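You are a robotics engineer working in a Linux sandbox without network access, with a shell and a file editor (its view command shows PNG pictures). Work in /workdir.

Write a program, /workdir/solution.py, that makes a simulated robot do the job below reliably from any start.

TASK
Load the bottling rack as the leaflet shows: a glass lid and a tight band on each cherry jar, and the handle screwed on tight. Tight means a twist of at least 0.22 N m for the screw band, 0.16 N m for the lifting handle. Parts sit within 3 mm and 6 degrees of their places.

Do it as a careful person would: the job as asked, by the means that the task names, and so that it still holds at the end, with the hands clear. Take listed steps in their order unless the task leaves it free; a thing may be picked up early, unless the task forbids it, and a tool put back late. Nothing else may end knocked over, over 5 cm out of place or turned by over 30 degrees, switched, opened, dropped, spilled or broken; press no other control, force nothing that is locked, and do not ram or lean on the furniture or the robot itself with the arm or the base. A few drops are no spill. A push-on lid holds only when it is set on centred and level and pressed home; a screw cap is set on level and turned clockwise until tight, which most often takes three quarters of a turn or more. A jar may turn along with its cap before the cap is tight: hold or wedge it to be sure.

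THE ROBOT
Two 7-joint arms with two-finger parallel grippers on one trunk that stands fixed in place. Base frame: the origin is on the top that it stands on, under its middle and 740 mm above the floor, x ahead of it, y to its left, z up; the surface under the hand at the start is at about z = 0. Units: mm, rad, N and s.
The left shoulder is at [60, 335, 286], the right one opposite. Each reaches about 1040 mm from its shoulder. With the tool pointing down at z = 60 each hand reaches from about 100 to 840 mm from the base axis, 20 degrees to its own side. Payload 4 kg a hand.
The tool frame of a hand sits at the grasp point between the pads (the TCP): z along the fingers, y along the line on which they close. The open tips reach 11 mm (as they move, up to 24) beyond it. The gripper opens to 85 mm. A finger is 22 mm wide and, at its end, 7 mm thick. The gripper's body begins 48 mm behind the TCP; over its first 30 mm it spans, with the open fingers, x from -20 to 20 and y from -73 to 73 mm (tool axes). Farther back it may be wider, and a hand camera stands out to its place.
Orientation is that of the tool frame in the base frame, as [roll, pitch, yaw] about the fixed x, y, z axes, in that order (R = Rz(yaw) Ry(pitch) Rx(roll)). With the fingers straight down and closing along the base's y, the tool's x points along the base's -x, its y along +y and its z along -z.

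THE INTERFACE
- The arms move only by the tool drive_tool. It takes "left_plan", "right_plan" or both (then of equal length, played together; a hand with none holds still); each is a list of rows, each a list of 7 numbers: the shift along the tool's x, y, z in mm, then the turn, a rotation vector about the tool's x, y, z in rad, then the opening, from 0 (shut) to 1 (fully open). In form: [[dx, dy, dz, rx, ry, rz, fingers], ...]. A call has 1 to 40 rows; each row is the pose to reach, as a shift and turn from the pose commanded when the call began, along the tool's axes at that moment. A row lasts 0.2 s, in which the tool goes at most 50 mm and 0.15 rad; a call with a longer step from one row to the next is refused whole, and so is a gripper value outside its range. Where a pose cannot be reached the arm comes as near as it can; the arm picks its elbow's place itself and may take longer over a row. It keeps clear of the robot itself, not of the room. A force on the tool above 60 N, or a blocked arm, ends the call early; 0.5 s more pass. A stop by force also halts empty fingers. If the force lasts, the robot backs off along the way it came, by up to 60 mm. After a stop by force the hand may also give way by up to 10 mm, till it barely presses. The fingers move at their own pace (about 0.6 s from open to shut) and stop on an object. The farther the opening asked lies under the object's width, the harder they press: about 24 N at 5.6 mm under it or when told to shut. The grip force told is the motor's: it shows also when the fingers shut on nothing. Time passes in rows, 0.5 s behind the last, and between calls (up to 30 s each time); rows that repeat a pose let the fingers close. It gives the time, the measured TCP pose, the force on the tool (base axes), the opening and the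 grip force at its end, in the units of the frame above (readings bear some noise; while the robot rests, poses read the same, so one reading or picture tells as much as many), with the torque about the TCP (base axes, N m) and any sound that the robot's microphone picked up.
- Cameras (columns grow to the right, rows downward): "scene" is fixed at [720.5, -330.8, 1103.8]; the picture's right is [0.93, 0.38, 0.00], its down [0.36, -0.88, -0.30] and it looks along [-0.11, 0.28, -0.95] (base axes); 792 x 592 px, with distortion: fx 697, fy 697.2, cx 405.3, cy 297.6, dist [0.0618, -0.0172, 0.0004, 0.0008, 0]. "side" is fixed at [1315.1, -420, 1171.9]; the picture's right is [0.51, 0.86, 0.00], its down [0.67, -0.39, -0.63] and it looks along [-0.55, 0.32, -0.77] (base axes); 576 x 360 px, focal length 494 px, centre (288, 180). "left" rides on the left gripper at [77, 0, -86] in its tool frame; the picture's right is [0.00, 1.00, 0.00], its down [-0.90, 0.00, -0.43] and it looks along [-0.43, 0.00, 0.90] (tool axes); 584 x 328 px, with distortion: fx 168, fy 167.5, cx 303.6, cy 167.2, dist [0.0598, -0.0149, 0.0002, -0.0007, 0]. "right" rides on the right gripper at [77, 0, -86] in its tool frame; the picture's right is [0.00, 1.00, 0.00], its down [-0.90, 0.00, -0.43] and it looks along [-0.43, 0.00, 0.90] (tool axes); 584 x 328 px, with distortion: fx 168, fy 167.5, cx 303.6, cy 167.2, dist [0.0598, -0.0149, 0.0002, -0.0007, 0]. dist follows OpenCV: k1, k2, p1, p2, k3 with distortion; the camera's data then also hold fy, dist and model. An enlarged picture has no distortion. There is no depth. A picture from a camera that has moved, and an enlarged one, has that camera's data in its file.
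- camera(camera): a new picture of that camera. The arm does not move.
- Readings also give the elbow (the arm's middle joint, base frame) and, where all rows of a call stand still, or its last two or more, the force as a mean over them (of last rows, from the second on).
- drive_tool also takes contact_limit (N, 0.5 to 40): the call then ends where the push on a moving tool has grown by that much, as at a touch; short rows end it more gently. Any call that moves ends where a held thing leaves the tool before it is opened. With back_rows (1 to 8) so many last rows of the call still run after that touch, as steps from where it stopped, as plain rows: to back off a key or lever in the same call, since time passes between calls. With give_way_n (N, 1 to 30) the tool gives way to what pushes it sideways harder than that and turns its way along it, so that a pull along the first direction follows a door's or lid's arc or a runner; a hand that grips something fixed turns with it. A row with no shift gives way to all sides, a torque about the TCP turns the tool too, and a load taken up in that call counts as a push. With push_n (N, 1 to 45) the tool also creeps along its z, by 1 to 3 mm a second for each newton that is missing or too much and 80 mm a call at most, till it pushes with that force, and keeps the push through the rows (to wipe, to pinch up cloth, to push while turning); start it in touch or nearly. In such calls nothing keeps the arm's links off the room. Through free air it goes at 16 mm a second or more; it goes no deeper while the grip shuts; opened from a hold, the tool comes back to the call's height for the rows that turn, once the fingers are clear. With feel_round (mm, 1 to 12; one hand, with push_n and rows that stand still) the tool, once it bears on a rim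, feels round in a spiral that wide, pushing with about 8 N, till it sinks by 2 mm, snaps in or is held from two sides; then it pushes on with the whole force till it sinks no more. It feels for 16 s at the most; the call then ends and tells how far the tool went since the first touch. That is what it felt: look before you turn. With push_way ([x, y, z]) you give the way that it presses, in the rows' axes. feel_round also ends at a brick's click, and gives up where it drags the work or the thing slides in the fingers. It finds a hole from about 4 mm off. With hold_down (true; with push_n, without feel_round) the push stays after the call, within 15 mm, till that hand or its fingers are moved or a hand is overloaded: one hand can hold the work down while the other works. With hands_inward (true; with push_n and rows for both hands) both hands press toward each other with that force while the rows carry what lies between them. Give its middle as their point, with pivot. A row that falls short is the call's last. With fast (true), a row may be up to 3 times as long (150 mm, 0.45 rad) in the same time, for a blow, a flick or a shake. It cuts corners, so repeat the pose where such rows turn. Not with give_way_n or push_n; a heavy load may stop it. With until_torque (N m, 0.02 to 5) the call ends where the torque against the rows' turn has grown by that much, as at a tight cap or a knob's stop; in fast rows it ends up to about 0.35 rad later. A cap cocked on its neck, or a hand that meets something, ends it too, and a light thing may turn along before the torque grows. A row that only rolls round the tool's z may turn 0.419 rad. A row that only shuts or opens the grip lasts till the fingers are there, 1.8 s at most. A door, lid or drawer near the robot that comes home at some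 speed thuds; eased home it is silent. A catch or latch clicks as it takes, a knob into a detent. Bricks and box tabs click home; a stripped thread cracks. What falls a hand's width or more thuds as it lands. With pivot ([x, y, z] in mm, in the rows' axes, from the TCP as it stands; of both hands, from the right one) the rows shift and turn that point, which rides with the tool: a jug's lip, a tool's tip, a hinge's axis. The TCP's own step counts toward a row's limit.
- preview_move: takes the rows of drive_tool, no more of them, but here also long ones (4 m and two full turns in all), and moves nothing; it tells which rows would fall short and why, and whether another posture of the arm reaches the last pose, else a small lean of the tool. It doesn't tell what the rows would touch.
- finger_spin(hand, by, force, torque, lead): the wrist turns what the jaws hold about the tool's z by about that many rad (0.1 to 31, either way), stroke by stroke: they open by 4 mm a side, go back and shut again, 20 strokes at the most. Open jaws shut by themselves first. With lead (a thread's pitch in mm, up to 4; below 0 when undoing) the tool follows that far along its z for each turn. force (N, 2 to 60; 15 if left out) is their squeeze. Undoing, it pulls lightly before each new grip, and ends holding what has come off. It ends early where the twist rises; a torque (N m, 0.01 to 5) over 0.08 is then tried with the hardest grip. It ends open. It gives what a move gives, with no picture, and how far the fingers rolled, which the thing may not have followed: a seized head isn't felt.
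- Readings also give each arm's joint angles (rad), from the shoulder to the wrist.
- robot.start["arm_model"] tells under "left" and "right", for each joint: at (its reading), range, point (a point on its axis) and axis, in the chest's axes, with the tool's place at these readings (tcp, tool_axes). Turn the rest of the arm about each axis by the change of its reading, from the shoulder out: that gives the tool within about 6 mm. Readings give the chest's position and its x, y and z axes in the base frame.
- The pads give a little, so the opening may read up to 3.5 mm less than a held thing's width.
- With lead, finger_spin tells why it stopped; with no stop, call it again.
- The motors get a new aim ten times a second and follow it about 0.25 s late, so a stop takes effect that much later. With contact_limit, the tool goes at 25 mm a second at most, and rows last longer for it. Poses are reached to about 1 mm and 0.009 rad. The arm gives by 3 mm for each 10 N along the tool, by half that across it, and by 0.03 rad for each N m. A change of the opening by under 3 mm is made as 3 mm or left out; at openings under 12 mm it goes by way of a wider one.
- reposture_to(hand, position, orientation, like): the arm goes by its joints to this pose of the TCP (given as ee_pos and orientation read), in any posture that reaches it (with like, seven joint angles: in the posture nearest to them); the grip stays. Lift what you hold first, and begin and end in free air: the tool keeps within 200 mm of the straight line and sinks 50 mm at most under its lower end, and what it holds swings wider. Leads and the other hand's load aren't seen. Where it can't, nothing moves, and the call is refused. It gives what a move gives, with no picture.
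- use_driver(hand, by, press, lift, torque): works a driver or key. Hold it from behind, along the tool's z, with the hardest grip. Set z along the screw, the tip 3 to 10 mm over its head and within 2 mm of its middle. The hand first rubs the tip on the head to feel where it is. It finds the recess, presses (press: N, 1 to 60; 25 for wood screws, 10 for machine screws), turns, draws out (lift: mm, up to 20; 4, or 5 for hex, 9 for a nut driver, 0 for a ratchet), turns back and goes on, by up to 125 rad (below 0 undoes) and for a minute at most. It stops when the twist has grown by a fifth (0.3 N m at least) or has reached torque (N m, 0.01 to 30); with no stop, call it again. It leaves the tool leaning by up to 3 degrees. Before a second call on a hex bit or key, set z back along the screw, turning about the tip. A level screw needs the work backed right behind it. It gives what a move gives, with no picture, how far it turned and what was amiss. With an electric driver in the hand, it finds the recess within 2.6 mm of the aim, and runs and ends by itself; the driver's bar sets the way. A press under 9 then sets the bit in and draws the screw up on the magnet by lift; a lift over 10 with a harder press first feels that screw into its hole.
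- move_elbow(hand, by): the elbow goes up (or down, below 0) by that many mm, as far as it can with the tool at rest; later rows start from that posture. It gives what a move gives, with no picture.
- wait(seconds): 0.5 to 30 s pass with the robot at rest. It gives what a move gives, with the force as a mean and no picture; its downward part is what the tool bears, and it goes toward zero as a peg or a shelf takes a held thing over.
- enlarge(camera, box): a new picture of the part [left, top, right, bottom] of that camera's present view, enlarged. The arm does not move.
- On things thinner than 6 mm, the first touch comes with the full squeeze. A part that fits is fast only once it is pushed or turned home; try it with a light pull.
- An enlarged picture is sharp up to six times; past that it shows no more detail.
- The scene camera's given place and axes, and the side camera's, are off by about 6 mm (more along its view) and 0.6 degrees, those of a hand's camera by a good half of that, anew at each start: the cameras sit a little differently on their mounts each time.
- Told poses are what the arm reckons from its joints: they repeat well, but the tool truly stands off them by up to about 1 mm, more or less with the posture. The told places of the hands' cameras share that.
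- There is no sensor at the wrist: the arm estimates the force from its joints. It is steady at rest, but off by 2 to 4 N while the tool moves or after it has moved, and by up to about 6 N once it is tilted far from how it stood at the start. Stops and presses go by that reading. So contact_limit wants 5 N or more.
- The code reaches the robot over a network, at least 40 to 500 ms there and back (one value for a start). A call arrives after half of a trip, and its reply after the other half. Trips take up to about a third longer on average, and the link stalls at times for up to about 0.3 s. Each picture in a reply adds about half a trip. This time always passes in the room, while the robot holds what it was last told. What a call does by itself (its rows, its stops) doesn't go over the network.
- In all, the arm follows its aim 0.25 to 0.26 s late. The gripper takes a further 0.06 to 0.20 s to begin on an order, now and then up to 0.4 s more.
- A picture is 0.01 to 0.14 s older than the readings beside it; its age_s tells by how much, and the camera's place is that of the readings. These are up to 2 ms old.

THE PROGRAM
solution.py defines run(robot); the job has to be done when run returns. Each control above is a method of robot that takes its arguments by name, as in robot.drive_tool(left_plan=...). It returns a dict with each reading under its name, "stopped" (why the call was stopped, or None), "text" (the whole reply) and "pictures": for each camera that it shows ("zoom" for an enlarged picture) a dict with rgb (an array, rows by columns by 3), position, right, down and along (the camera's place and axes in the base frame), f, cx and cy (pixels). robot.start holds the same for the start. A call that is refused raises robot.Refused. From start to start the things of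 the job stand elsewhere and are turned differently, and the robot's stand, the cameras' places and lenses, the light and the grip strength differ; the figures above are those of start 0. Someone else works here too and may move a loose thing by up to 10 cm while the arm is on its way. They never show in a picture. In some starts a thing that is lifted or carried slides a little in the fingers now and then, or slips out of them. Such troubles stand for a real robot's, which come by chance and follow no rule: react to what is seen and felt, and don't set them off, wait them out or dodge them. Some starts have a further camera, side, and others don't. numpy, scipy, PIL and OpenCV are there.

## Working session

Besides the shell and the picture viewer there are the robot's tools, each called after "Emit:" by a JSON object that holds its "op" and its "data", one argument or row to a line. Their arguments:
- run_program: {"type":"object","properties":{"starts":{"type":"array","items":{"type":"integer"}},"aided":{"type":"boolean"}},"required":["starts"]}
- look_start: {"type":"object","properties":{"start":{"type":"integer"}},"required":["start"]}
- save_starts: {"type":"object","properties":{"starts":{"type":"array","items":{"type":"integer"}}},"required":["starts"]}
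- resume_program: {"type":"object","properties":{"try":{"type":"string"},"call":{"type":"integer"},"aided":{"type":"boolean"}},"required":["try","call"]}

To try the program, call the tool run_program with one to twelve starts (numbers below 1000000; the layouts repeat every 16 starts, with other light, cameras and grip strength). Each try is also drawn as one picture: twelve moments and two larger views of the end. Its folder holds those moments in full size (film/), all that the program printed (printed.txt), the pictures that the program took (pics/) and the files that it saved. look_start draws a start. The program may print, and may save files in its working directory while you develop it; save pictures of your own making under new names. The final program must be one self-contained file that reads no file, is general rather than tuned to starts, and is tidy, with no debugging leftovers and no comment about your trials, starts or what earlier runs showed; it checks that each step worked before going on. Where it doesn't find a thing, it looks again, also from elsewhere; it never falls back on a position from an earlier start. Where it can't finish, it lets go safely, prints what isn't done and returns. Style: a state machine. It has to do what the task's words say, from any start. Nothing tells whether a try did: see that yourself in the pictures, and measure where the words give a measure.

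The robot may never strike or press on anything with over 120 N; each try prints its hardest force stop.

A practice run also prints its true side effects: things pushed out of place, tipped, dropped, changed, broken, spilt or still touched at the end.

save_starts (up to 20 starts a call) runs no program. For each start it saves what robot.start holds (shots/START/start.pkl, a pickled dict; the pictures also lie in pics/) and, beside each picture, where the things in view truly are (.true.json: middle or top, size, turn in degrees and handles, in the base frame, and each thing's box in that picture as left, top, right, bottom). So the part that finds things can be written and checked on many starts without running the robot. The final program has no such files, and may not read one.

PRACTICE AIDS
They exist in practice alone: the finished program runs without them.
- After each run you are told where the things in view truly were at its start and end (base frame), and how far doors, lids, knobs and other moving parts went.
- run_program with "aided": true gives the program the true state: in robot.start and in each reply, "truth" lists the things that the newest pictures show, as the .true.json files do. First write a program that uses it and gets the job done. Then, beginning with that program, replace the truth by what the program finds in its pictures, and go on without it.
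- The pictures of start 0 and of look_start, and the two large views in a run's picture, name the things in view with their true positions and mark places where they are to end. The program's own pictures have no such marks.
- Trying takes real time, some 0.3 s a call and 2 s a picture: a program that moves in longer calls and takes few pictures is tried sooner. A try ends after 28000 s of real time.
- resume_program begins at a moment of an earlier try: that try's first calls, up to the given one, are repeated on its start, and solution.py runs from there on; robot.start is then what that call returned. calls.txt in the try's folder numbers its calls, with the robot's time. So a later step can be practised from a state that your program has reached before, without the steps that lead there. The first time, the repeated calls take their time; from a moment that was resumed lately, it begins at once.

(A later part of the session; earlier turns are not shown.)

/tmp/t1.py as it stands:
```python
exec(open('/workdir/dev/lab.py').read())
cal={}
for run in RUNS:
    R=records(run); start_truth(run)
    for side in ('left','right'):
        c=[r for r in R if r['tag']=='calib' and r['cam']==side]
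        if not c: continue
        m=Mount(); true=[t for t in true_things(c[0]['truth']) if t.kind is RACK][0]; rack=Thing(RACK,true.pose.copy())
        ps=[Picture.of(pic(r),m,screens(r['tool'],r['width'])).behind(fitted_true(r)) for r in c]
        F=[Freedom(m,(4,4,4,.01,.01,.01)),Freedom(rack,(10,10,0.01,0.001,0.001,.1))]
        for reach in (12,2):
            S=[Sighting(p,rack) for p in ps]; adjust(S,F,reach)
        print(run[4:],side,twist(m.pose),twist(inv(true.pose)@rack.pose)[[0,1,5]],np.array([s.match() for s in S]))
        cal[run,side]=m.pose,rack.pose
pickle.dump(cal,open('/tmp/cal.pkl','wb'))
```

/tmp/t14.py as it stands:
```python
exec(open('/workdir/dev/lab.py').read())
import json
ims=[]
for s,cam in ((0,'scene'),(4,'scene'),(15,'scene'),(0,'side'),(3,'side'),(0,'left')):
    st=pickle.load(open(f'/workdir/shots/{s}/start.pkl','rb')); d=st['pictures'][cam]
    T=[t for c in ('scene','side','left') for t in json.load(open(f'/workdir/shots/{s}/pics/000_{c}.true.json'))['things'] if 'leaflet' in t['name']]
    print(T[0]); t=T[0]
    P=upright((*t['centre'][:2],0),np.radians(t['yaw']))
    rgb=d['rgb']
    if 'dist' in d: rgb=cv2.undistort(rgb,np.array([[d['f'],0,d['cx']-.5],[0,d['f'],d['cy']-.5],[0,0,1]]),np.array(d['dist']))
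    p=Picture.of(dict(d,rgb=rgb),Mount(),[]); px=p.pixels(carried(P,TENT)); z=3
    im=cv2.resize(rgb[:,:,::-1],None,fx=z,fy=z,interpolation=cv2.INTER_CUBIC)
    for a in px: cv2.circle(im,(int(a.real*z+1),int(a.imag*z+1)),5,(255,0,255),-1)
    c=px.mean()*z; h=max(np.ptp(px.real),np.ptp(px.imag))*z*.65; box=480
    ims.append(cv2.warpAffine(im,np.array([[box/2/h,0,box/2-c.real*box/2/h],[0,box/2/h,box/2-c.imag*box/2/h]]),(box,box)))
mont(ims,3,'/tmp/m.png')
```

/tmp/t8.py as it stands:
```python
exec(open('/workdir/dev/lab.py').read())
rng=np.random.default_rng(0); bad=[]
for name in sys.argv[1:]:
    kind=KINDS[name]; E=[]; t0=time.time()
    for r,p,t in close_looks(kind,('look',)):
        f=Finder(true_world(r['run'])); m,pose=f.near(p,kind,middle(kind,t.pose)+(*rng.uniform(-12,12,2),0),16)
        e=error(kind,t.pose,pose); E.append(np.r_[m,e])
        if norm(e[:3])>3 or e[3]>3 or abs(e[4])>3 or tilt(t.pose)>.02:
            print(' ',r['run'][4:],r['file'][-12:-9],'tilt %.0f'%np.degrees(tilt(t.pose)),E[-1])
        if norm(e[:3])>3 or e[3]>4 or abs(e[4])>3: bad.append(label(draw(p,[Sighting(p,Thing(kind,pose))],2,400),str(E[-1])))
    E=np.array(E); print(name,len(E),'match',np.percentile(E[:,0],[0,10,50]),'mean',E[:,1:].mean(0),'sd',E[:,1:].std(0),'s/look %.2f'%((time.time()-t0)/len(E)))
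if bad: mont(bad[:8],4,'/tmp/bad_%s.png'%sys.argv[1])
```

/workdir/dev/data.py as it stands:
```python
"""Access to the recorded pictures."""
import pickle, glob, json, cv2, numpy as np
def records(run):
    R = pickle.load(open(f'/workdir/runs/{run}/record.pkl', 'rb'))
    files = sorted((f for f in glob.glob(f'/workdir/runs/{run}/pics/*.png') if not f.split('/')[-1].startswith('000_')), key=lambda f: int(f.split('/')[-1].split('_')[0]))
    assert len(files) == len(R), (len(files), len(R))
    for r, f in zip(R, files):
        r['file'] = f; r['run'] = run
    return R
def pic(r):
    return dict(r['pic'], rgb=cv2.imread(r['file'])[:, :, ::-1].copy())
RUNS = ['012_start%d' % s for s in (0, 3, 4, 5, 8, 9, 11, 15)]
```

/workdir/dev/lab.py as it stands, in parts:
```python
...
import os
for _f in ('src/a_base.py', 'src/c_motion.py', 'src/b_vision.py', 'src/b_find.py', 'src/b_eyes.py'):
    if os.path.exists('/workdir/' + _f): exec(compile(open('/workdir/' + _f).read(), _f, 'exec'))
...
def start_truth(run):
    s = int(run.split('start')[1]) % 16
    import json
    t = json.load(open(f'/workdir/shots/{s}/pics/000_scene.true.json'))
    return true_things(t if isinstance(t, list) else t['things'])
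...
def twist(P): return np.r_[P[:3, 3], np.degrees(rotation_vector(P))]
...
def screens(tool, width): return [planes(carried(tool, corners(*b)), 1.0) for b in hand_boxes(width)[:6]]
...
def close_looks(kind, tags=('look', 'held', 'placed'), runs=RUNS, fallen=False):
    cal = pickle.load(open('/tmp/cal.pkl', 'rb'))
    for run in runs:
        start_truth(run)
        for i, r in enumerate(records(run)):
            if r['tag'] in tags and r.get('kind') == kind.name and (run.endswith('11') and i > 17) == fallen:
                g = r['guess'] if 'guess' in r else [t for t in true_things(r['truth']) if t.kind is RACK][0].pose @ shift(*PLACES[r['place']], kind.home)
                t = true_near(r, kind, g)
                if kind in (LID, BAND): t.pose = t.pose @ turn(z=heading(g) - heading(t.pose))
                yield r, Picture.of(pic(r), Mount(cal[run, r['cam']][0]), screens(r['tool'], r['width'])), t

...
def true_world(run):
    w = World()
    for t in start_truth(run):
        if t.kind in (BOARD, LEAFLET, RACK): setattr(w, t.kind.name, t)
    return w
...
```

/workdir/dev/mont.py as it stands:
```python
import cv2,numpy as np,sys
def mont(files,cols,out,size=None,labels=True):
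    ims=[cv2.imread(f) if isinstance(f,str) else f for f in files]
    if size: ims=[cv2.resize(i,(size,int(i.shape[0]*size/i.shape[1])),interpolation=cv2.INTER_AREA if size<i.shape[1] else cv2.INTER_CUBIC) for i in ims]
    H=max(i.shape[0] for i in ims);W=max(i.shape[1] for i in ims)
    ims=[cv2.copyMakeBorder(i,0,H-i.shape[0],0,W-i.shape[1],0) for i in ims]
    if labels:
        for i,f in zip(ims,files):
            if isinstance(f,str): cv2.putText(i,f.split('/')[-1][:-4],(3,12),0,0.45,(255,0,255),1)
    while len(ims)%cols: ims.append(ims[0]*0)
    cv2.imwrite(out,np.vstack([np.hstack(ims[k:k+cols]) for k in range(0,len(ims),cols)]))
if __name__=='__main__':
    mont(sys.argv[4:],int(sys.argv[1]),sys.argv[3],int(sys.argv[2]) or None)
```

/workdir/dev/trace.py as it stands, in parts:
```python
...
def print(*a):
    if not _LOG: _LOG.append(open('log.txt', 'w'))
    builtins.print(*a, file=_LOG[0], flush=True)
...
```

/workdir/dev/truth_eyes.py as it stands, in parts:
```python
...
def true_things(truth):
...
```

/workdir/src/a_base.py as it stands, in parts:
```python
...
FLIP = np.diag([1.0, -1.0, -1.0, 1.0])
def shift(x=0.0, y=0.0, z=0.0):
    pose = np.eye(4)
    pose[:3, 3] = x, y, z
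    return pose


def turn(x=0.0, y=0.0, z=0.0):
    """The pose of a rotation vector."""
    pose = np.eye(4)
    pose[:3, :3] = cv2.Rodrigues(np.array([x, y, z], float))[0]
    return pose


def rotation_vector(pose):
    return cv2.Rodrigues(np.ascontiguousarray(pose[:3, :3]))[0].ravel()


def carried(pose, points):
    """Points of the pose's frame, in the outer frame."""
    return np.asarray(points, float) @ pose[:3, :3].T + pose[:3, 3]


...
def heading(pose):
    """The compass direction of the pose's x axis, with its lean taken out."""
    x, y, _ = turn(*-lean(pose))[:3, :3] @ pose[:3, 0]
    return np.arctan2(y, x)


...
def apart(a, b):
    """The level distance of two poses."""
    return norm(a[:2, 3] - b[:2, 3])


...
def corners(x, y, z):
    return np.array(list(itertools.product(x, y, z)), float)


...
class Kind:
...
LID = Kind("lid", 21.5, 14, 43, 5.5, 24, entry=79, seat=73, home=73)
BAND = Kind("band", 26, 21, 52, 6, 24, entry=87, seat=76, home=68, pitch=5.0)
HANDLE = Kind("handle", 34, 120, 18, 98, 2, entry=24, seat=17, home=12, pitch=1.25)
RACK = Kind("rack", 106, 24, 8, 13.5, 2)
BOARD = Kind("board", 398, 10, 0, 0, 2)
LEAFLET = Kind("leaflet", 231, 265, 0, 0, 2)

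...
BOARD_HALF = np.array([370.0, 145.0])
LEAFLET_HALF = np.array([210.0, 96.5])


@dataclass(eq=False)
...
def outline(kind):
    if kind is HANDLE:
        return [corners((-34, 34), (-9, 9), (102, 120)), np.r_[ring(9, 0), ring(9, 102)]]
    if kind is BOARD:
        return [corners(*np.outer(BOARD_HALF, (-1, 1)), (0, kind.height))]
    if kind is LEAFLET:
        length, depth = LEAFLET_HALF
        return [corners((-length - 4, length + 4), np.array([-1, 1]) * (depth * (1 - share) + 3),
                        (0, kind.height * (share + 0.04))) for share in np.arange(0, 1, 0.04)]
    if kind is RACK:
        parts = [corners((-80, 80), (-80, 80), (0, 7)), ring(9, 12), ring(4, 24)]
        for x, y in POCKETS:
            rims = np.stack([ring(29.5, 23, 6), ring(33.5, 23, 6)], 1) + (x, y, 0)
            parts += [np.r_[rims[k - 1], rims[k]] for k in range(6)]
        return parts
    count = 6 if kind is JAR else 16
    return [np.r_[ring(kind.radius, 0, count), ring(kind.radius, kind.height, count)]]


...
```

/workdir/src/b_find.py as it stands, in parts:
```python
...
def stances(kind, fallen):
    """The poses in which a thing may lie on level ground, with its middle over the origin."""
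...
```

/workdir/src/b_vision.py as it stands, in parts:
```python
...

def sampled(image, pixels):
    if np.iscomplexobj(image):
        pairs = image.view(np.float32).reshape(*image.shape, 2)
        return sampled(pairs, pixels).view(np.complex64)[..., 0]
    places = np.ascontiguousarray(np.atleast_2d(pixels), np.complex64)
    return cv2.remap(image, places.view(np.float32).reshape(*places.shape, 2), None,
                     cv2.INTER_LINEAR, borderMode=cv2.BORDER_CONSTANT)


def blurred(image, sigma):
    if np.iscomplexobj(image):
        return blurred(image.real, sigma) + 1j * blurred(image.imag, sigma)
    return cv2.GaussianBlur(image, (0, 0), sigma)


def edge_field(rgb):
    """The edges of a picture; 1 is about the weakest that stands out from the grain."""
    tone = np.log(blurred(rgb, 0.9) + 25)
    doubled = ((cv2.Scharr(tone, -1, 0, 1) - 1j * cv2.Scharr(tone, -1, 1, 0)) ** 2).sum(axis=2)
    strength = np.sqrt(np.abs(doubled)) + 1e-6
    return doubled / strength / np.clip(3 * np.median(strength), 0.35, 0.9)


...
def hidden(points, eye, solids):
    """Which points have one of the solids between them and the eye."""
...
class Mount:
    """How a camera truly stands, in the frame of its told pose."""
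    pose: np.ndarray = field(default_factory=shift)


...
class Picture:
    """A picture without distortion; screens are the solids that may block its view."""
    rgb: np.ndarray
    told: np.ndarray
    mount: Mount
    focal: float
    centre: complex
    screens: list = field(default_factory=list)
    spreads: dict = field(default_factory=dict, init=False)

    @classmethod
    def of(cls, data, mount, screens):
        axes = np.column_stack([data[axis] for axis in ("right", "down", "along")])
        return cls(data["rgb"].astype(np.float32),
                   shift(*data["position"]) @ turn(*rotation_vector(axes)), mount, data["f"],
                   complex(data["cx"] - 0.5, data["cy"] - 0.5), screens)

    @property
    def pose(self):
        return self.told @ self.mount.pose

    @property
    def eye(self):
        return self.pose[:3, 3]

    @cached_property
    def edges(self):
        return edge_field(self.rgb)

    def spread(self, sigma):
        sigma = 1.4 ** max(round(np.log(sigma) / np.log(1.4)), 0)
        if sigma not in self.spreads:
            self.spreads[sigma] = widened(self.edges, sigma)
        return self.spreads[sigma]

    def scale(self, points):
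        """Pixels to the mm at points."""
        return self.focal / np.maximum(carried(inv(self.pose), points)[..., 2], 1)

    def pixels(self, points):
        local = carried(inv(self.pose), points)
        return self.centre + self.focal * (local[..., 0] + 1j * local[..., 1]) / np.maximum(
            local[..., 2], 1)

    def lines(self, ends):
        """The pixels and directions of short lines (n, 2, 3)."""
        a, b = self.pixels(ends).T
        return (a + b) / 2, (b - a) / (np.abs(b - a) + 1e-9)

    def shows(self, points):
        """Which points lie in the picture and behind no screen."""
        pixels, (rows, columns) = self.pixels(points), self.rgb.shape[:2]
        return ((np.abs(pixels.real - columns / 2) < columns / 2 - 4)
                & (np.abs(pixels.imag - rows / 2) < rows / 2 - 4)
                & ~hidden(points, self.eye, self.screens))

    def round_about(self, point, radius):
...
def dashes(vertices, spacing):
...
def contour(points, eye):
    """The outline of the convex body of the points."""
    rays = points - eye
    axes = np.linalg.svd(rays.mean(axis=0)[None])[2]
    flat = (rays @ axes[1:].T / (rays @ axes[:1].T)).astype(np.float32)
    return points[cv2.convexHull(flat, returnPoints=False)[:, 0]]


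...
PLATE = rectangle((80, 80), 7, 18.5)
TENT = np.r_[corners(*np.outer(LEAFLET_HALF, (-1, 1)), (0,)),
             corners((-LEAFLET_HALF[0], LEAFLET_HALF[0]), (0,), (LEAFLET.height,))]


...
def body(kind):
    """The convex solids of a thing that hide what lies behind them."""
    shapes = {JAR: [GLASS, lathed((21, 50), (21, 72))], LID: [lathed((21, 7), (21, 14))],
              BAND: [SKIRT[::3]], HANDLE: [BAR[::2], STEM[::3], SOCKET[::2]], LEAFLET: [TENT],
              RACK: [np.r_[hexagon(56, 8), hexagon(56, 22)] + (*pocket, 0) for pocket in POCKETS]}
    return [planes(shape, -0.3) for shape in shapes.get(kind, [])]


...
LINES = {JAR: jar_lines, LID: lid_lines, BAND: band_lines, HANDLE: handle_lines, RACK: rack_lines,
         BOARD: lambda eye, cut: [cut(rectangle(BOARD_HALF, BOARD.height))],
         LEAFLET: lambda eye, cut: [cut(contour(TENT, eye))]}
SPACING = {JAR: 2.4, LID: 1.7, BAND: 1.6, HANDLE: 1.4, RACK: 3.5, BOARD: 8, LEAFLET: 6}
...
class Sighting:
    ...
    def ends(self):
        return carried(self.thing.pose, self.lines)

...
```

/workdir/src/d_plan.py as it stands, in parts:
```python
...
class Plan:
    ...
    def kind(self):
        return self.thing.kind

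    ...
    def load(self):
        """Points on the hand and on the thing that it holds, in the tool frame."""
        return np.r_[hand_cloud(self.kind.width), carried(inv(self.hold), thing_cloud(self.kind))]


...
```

View /tmp/m.png

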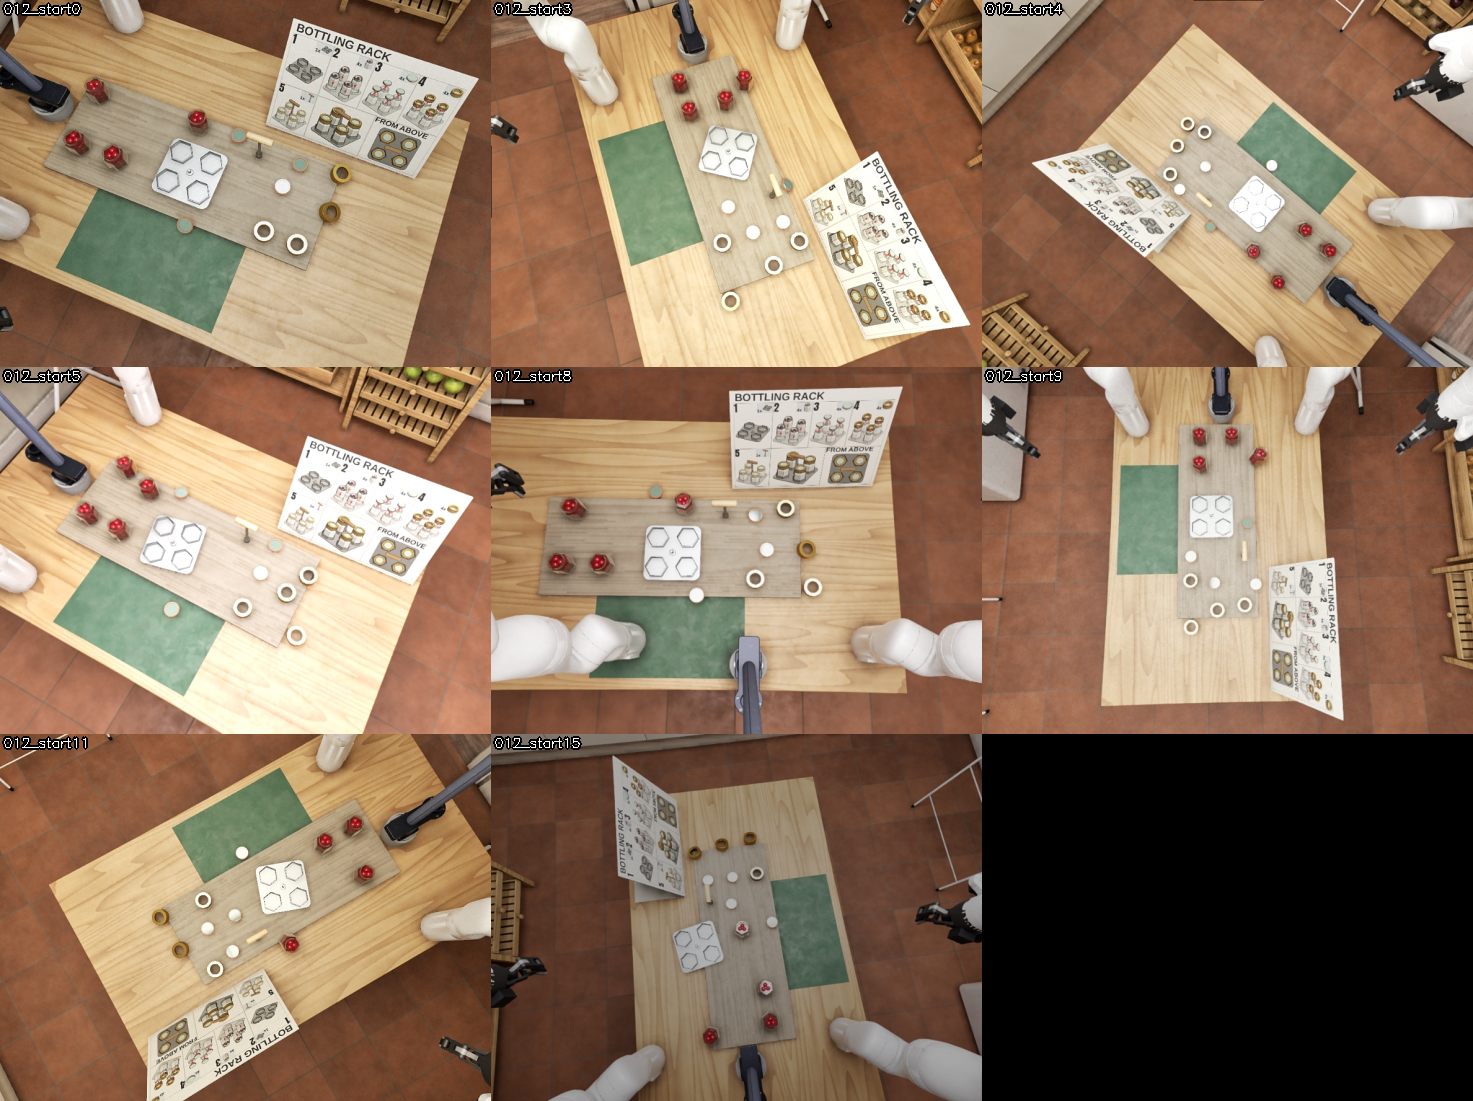

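```bash
cd /workdir && sed -i "s/((0,'scene'),(4,'scene'),(15,'scene'),(0,'side'),(3,'side'),(0,'left'))/((0,'scene'),(4,'scene'),(15,'scene'),(0,'side'),(4,'side'),(0,'left'))/; s/print(T\[0\]); //; s/box=480/box=400/" /tmp/t14.py && OMP_NUM_THREADS=1 python3 /tmp/t14.py && echo ok
```

```text
ok
```

View /tmp/m.png

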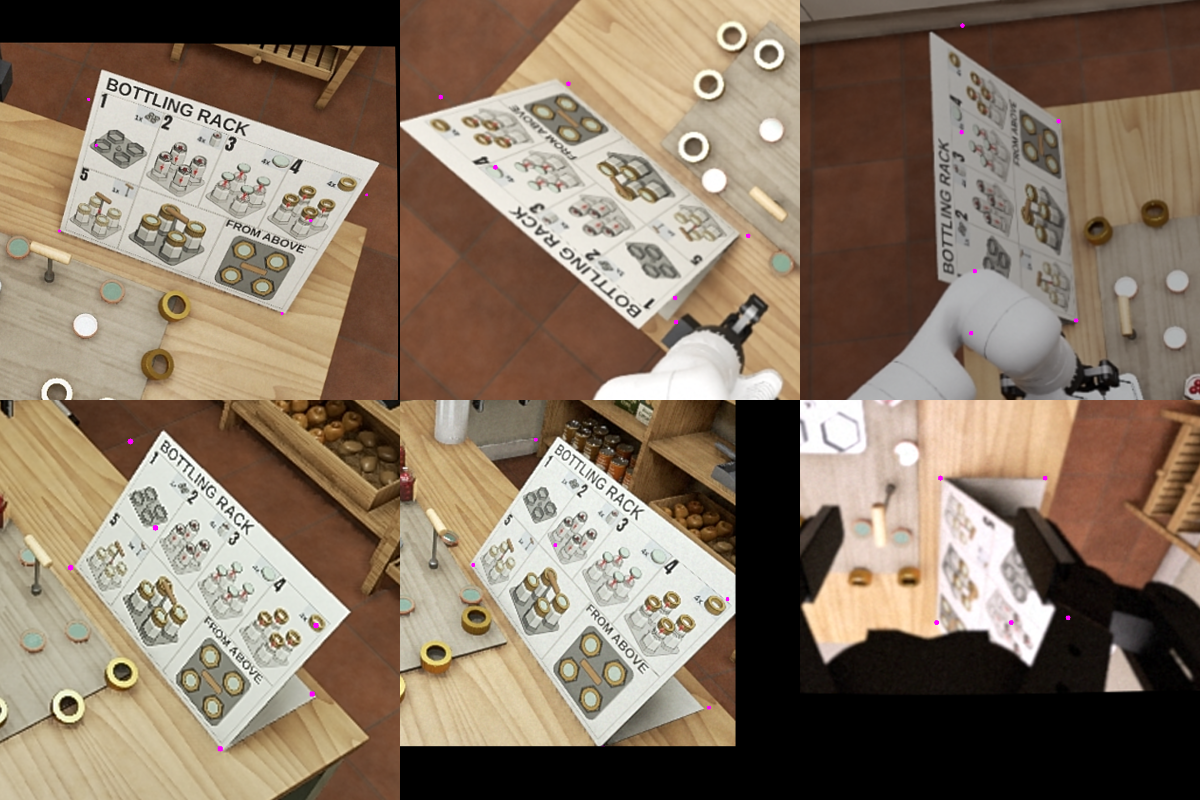

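```bash
cd /workdir && cat >> dev/lab.py <<'E'
import json
def shot(s, cam='scene'):
    """An undistorted start picture with the true things of that start."""
    st = pickle.load(open(f'/workdir/shots/{s}/start.pkl', 'rb')); d = st['pictures'].get(cam)
    th = {}
    for c in st['pictures']:
        for t in json.load(open(f'/workdir/shots/{s}/pics/000_{c}.true.json'))['things']: th[(t['name'], tuple(t['centre']))] = t
    return st, (undist(d) if d else None), true_things(list(th.values()))
def undist(d):
    rgb = d['rgb']
    if 'dist' in d: rgb = cv2.undistort(rgb, np.array([[d['f'], 0, d['cx'] - .5], [0, d['f'], d['cy'] - .5], [0, 0, 1]]), np.array(d['dist']))
    return dict(d, rgb=rgb)
E
cat > /tmp/t15.py <<'E'
exec(open('/workdir/dev/lab.py').read())
ys=np.arange(20,96,2.); S=np.zeros(len(ys)); n=0
for s in range(32):
  for cam in ('scene','side'):
    st,d,T=shot(s,cam); L=[t for t in T if t.kind is LEAFLET]
    if not L or d is None: continue
    p=Picture.of(d,Mount(),[]); sc=[]
    for y in ys:
        V=np.array([[-210,-96.5,0],[210,-96.5,0],[210,y,265],[-210,y,265]]); ends=carried(L[0].pose,dashes(V,6)); ends=ends[p.shows(ends[:,0])]
        px,w=p.lines(ends); sc.append((sampled(p.spread(2),px)[0]*np.conj(w)**2).real.mean())
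    S+=sc; print(int(ys[np.argmax(sc)]),end=' ')
  L and print('(%d %d %.0f)'%(*L[0].pose[:2,3],np.degrees(heading(L[0].pose))),end=' ')
print(ys[S.argmax()])
E
OMP_NUM_THREADS=1 python3 /tmp/t15.py
```

```text
58 60 (773 260 0) 64 44 (800 246 1) 58 76 (805 243 -1) 94 54 (610 -155 -88) 52 64 (830 261 0) 68 58 (800 246 1) 52 68 (610 -155 -88) 58.0
```

```bash
cd /workdir && python3 - <<'E'
import re
p='src/a_base.py'; s=open(p).read()
s=s.replace('''LEAFLET = Kind("leaflet", 231, 265, 0, 0, 2)''','''LEAFLET = Kind("leaflet", 231, 265, 0, 0, 1)''')
s=s.replace('''LEAFLET_HALF = np.array([210.0, 96.5])
''','''LEAFLET_HALF = np.array([210.0, 96.5])
LEAFLET_SLOPE = np.array([0.0, 153.0, LEAFLET.height])
''')
s=s.replace('''        length, depth = LEAFLET_HALF
        return [corners((-length - 4, length + 4), np.array([-1, 1]) * (depth * (1 - share) + 3),
                        (0, kind.height * (share + 0.04))) for share in np.arange(0, 1, 0.04)]
''','''        length, depth = LEAFLET_HALF + 5
        return [corners((-length, length), (share * LEAFLET_SLOPE[1] - depth, depth),
                        (0, kind.height * (share + 0.04))) for share in np.arange(0, 1, 0.04)]
''')
open(p,'w').write(s)
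p='src/b_vision.py'; s=open(p).read()
s=s.replace('''TENT = np.r_[corners(*np.outer(LEAFLET_HALF, (-1, 1)), (0,)),
             corners((-LEAFLET_HALF[0], LEAFLET_HALF[0]), (0,), (LEAFLET.height,))]
''','''PAGE = np.array([(side * LEAFLET_HALF[0], -LEAFLET_HALF[1], 0) + up * LEAFLET_SLOPE
                 for side, up in ((-1, 0), (1, 0), (1, 1), (-1, 1))])
STAND = np.r_[PAGE, corners(*np.outer(LEAFLET_HALF, (-1, 1)), (0,))]
''').replace('LEAFLET: [TENT]','LEAFLET: [STAND]').replace('[cut(contour(TENT, eye))]','[cut(PAGE)]')
s=s.replace('''    """How a camera truly stands, in the frame of its told pose."""''','''    """A camera's pose on what carries it."""''')
s=s.replace('''    told: np.ndarray
''','''    carrier: np.ndarray
''').replace("self.told @ self.mount.pose","self.carrier @ self.mount.pose")
s=s.replace('''    def of(cls, data, mount, screens):
        axes = np.column_stack([data[axis] for axis in ("right", "down", "along")])
        return cls(data["rgb"].astype(np.float32),
                   shift(*data["position"]) @ turn(*rotation_vector(axes)), mount, data["f"],
                   complex(data["cx"] - 0.5, data["cy"] - 0.5), screens)
''','''    def of(cls, data, carrier, mount, screens):
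        return cls(data["rgb"].astype(np.float32) + 1, carrier, mount, data["f"],
                   complex(data["cx"] - 0.5, data["cy"] - 0.5), screens)

    @classmethod
    def levelled(cls, tiles, cell):
        """Tiles from one place as a picture that looks straight down, at cell mm to the pixel.

        What no tile shows is black."""
        eye, (near, right), (far, left) = tiles[0].eye, *WORKSPACE
        size = int((far - near) / cell), int((left - right) / cell)
        whole = cls(np.zeros((*size[::-1], 3), np.float32), shift(*eye) @ FLIP, Mount(),
                    eye[2] / cell, complex(eye[0] - near, left - eye[1]) / cell, tiles[0].screens)
        for tile in tiles:
            warp = whole.projection @ inv(tile.projection)
            inner = cv2.warpPerspective(np.pad(np.ones(tile.rgb.shape[:2], np.uint8)[2:-2, 2:-2], 2),
                                        warp, size, flags=cv2.INTER_NEAREST) > 0
            whole.rgb[inner] = cv2.warpPerspective(tile.rgb, warp, size)[inner]
        return whole
''')
s=s.replace('''    @cached_property
    def edges(self):
        return edge_field(self.rgb)
''','''    @property
    def projection(self):
        """The matrix that takes directions to pixels."""
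        return np.array([[self.focal, 0, self.centre.real], [0, self.focal, self.centre.imag],
                         [0, 0, 1]]) @ self.pose[:3, :3].T

    @cached_property
    def filled(self):
        """1 where the picture has content, away from its borders."""
        return cv2.erode((self.rgb[..., 0] > 0).astype(np.float32), np.ones((9, 9)), borderValue=0)

    @cached_property
    def edges(self):
        return edge_field(self.rgb) * self.filled
''')
s=s.replace('''        pixels, (rows, columns) = self.pixels(points), self.rgb.shape[:2]
        return ((np.abs(pixels.real - columns / 2) < columns / 2 - 4)
                & (np.abs(pixels.imag - rows / 2) < rows / 2 - 4)
                & ~hidden(points, self.eye, self.screens))
''','''        inside = sampled(self.filled, self.pixels(points))[0] > 0.5
        return inside & ~hidden(points, self.eye, self.screens)

    def point(self, pixel, height):
        """The point at a height that a pixel shows."""
        ray = np.linalg.solve(self.projection, (pixel.real, pixel.imag, 1))
        return self.eye + ray * (height - self.eye[2]) / ray[2]

    def reduced(self, factor):
        """The picture with pixels so many times as large."""
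        rows, columns = np.array(self.rgb.shape[:2]) // factor
        rgb, filled = (cv2.resize(image[:rows * factor, :columns * factor], (columns, rows),
                                  interpolation=cv2.INTER_AREA) for image in (self.rgb, self.filled))
        return replace(self, rgb=rgb * (filled[..., None] > 0.5), focal=self.focal / factor,
                       centre=(self.centre + 0.5 + 0.5j) / factor - 0.5 - 0.5j)
''')
s=s.replace('''def sampled(image, pixels):''','''WORKSPACE = np.array([(-150, -750), (1150, 750)])


def sampled(image, pixels):''')
s=s.replace('''    return doubled / strength / np.clip(3 * np.median(strength), 0.35, 0.9)''','''    grain = np.median(strength[(rgb[..., 0] > 0) | ~rgb.any()])
    return doubled / strength / np.clip(3 * grain, 0.35, 0.9)''')
open(p,'w').write(s)
p='dev/lab.py'; s=open(p).read()
s=s.replace("yield r, Picture.of(pic(r), Mount(cal[run, r['cam']][0]), screens(r['tool'], r['width'])), t","yield r, Picture.of(pic(r), r['tool'], Mount(cal[run, r['cam']][0]), screens(r['tool'], r['width'])), t")
s+='''
def told(data):
    axes = np.column_stack([data[axis] for axis in ("right", "down", "along")])
    return shift(*data["position"]) @ turn(*rotation_vector(axes))
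def scene_pic(d): return Picture.of(d, shift(), Mount(told(d)), [])
def panorama(run, which=0):
    R = records(run); k = [i for i, r in enumerate(R) if r['tag'] == 'survey'][which]
    return Picture.levelled([scene_pic(undist(pic(r))) for r in R[k:k + 7]], 2 / 3), R[k]
def show(im, path='/tmp/m.png'): cv2.imwrite(path, im[..., ::-1].clip(0, 255).astype(np.uint8) if im.ndim == 3 else (im / im.max() * 255).clip(0, 255).astype(np.uint8))
'''
open(p,'w').write(s)
s=open('/tmp/t1.py').read()
s=s.replace("m=Mount(); true","m=Mount(inv(c[0]['tool'])@told(c[0]['pic'])); m0=m.pose; true").replace("Picture.of(pic(r),m,","Picture.of(pic(r),r['tool'],m,").replace("twist(m.pose)","twist(inv(m0)@m.pose)")
open('/tmp/t1.py','w').write(s)
E
export OMP_NUM_THREADS=1; python3 /tmp/t1.py && (python3 /tmp/t8.py lid band jar handle rack | grep match & python3 /tmp/t9.py lid band jar handle | grep match; wait)
```

```text
start0 left [ 0.64  3.88  0.81  0.02 -0.07 -0.49] [0.94 0.11 0.08] [1.13 1.1  1.12]
start0 right [ 1.99  0.38  0.59  0.13  0.13 -0.  ] [0.33 0.38 0.1 ] [1.49 1.49 1.49]
start3 left [ 3.85 -2.47  7.77  0.17 -0.06  0.36] [-0.13 -0.46 -0.05] [1.32 1.3  1.39]
start3 right [ 2.71 -2.78  5.64  0.01 -0.1  -0.11] [-0.34 -0.39  0.37] [1.16 1.17 1.15]
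start4 left [ 4.61  3.24 -4.1   0.28  0.03 -0.43] [ 0.85 -0.57  0.4 ] [1.21 1.11 1.16]
start4 right [ 0.92  0.5   6.    0.09 -0.34 -0.14] [-0.24 -0.33 -0.01] [1.47 1.5  1.52]
start5 left [-0.13 -0.32  1.53  0.02  0.14 -0.62] [0.6  0.06 0.79] [1.45 1.49 1.51]
start5 right [-0.76  2.3   1.03  0.25 -0.1  -0.16] [0.53 0.33 0.09] [1.13 1.17 1.22]
start8 left [ 2.64  1.65  4.78 -0.01  0.09  0.12] [-0.04 -0.32  0.25] [1.4  1.46 1.42]
start8 right [-0.45  0.17  1.24 -0.16  0.09 -0.2 ] [-0.08 -0.36  0.18] [1.48 1.5  1.45]
start9 left [-1.88  3.98 -1.88  0.04 -0.15 -0.08] [ 0.17 -0.4  -0.05] [1.55 1.54 1.54]
start9 right [-0.68  2.81  3.1   0.2  -0.28 -0.37] [ 0.07 -0.42  0.32] [1.28 1.25 1.32]
start11 left [-2.03 -3.16  3.78 -0.04  0.2  -0.05] [-0.19  0.18  0.15] [1.45 1.52 1.51]
start15 left [ 2.37 -2.   -2.71 -0.14  0.28  0.05] [-0.45 -0.64 -0.07] [0.97 1.01 1.03]
start15 right [ 1.41 -1.04  0.53 -0.01 -0.82  1.42] [-0.21  0.04 -1.35] [1.22 1.4  1.43]
lid 38 match [0.3  0.42 0.6 ] mean [ 0.3  -0.09 -0.41  0.64  0.  ] sd [0.58 0.44 0.44 1.97 0.  ] s/look 0.21
band 72 match [0.65 0.81 0.87] mean [-0.46 -0.08 -1.03  0.56  0.  ] sd [0.53 0.53 0.38 1.83 0.  ] s/look 0.16
jar 54 match [0.42 0.56 0.7 ] mean [-0.56 -0.41 -0.13  0.24 -0.85] sd [0.58 0.45 0.33 0.38 1.27] s/look 0.87
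handle 7 match [0.55 0.56 0.56] mean [-0.04  0.07  0.11  0.27 -0.17] sd [0.33 0.31 0.16 0.23 0.68] s/look 0.16
rack 2 match [1.19 1.19 1.2 ] mean [-0.67 -0.19  0.49  0.48 -1.68] sd [0.09 0.02 0.18 0.41 0.42] s/look 0.70
lid 34 match [0.41 0.57 0.62] med [ 0.21 -0.13  0.45 -0.23 -0.05] mad [0.38 0.33 0.49 0.28 0.12] slid med [ 0.29  0.   -0.33 -0.35  0.  ] mad [0.32 0.01 0.36 0.38 0.03] s 0.61
band 50 match [0.42 0.6  0.66] med [-0.1   0.04  0.45 -0.11 -0.07] mad [0.48 0.1  0.48 0.68 0.16] slid med [ 0.01 -0.   -0.01 -0.    0.  ] mad [0.14 0.01 0.09 0.16 0.03] s 0.68
jar 40 match [0.43 0.48 0.58] med [-0.24  0.    0.07  0.13 -0.05] mad [0.6  0.17 0.37 0.23 0.22] slid med [-0. -0.  0.  0.  0.] mad [0.02 0.01 0.04 0.01 0.01] s 2.40
handle 7 match [0.34 0.37 0.43] med [ 0.68  0.2  -0.42 -0.45 -0.04] mad [0.6  1.17 0.37 0.18 0.64] slid med [ 0.09 -0.01 -0.38 -0.03 -0.  ] mad [6.44 0.33 1.3  3.46 0.3 ] s 0.50
```

```bash
cd /workdir && cat > /tmp/s1.py <<'E'
exec(open('/workdir/dev/lab.py').read())
def peaks(scores, count, distance):
    tops = np.argwhere((scores == cv2.dilate(scores, np.ones((2*distance+1,)*2))) & (scores > 0))
    return sorted(map(tuple, tops), key=lambda top: -scores[top])[:count]
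def proposals(picture, kind, poses, count):
    edges, best = picture.spread(1.4), []
    eye = np.array([0,0,picture.eye[2]-BOARD.height])
    for pose in poses:
        lines = carried(pose, np.concatenate(LINES[kind](carried(inv(pose), eye), lambda e: dashes(e, 1.5))))
        pixels, ways = picture.lines(lines + picture.eye - eye)
        pixels = np.rint(pixels - picture.centre); half = int(np.abs(pixels).max())+1
        kernel = np.zeros((2*half+1,)*2, np.complex64)
        np.add.at(kernel, (pixels.imag.astype(int)+half, pixels.real.astype(int)+half), ways**2/len(ways))
        best.append(sum(cv2.filter2D(part(edges), -1, part(kernel), borderType=cv2.BORDER_CONSTANT) for part in (np.real, np.imag)))
    scores, which = np.max(best, axis=0), np.argmax(best, axis=0)
    h = lines[...,2].mean()+BOARD.height
    return [(scores[top], shift(*picture.point(complex(*top[::-1]), h)[:2]) @ poses[which[top]]) for top in peaks(scores, count, 6)]
if __name__=='__main__':
  for run in RUNS:
    start_truth(run); t0=time.time(); P,r=panorama(run); T=true_things(r['truth']); out=[]
    w=true_world(run)
    for kind,f,poses in ((BOARD,6,[turn(z=a) for a in np.arange(0,np.pi,.03)]),(RACK,6,stances(RACK,False)[::2]),(LID,3,[shift()]),(BAND,3,[shift()]),(HANDLE,3,stances(HANDLE,False))):
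        pr=proposals(P.reduced(f),kind,poses,200); rk=[]
        for t in T:
            if t.kind is kind:
                d=[apart(p,t.pose) for _,p in pr]; k=int(np.argmin(d)); rk.append('%d(%.2f,%.0f)'%(k,pr[k][0],d[k]))
        out.append(kind.name+' '+' '.join(rk)+(' next %.2f'%pr[1][0] if len(rk)==1 else ''))
    print(run[4:],'%.1fs'%(time.time()-t0),'; '.join(out))
    if run.endswith('t5'): show(P.reduced(2).rgb)
E
OMP_NUM_THREADS=1 python3 /tmp/s1.py
```

```text
start0 3.4s board ; rack 0(0.84,6) next 0.46; lid 5(0.87,7) 1(0.93,12) 3(0.89,9) 4(0.89,5); band 1(1.01,4) 2(0.92,8) 5(0.75,9) 0(1.04,5); handle 0(0.80,3) next 0.72
start3 3.3s board ; rack 0(0.86,9) next 0.41; lid 12(0.69,8) 2(0.91,5) 0(0.96,6) 1(0.94,5); band 0(1.04,6) 1(1.04,5) 3(0.99,5) 2(1.04,6); handle 32(0.54,5) next 0.66
start4 3.4s board ; rack 0(0.92,12) next 0.45; lid 4(0.81,15) 8(0.79,13) 5(0.81,14) 0(0.95,14); band 2(1.01,12) 0(1.03,15) 1(1.03,15) 3(0.97,13); handle 3(0.63,12) next 0.69
start5 3.4s board ; rack 0(0.87,4) next 0.41; lid 6(0.83,2) 0(0.89,4) 4(0.85,3) 3(0.88,7); band 0(1.02,7) 3(0.98,8) 2(1.00,7) 1(1.00,6); handle 0(0.73,8) next 0.73
start8 3.4s board ; rack 0(0.87,11) next 0.44; lid 3(0.83,15) 11(0.76,12) 2(0.87,16) 1(0.87,14); band 0(1.02,12) 2(0.99,14) 4(0.81,14) 1(1.02,15); handle 1(0.66,12) next 0.66
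start9 3.6s board ; rack 0(0.90,7) next 0.48; lid 0(0.95,8) 2(0.86,8) 7(0.82,8) 1(0.94,5); band 1(1.02,8) 0(1.02,10) 2(1.02,9) 3(1.00,8); handle 7(0.59,7) next 0.64
start11 3.5s board ; rack 0(0.93,7) next 0.41; lid 2(0.86,5) 8(0.82,8) 0(0.90,6) 5(0.84,6); band 0(1.00,6) 1(1.00,5) 3(0.83,8) 2(0.87,12); handle 6(0.61,3) next 0.64
start15 3.5s board ; rack 0(0.86,11) next 0.39; lid 2(0.78,7) 1(0.83,7) 3(0.75,6) 0(0.84,7); band 0(0.98,6) 6(0.64,9) 5(0.65,6) 3(0.66,7); handle 56(0.49,7) next 0.69
```

View /tmp/m.png

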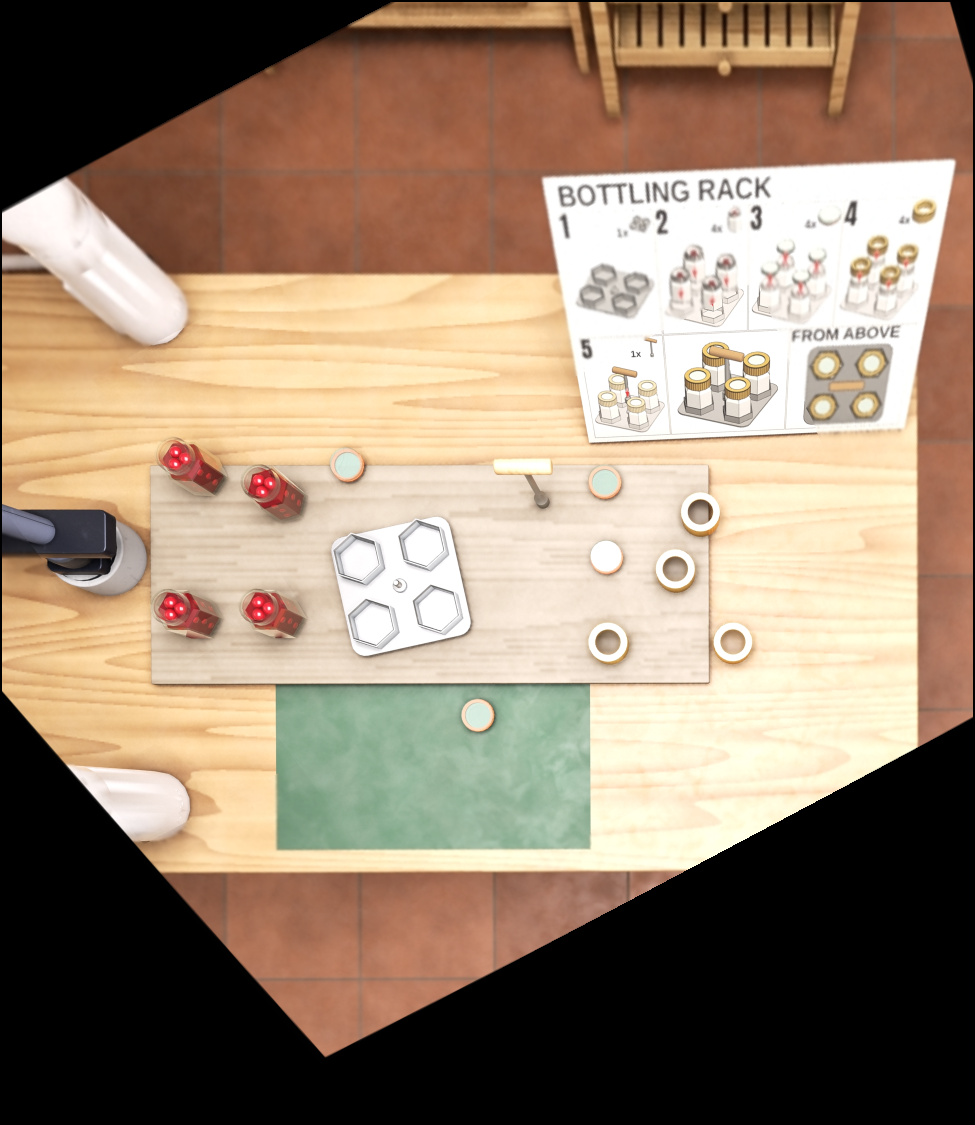

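```bash
cd /workdir && cat > /tmp/s2.py <<'E'
exec(open('/workdir/dev/lab.py').read())
def printed(rgb):
    paper = cv2.morphologyEx(blurred(rgb, 0.7), cv2.MORPH_CLOSE, np.ones((13, 13)))
    pale = np.clip((paper.min(axis=2) / (paper.max(axis=2) + 1) - 0.62) / 0.15, 0, 1)
    ink = (rgb.sum(axis=2) < 0.7 * paper.sum(axis=2)) & (rgb[...,0] > 0)
    return pale * np.minimum(blurred(ink * pale, 9) / 0.08, 1)
if __name__=='__main__':
    ims=[]
    for s in range(0,32,2):
        st,d,T=shot(s); P=Picture.levelled([scene_pic(d)],2.0)
        F=printed(P.rgb); im=np.hstack([P.rgb[...,::-1],np.dstack([F*255]*3)]).clip(0,255).astype(np.uint8)
        ims.append(cv2.resize(im,None,fx=.27,fy=.27,interpolation=cv2.INTER_AREA))
    mont(ims,4,'/tmp/m.png')
E
OMP_NUM_THREADS=1 python3 /tmp/s2.py
```

```text
(no output)
```

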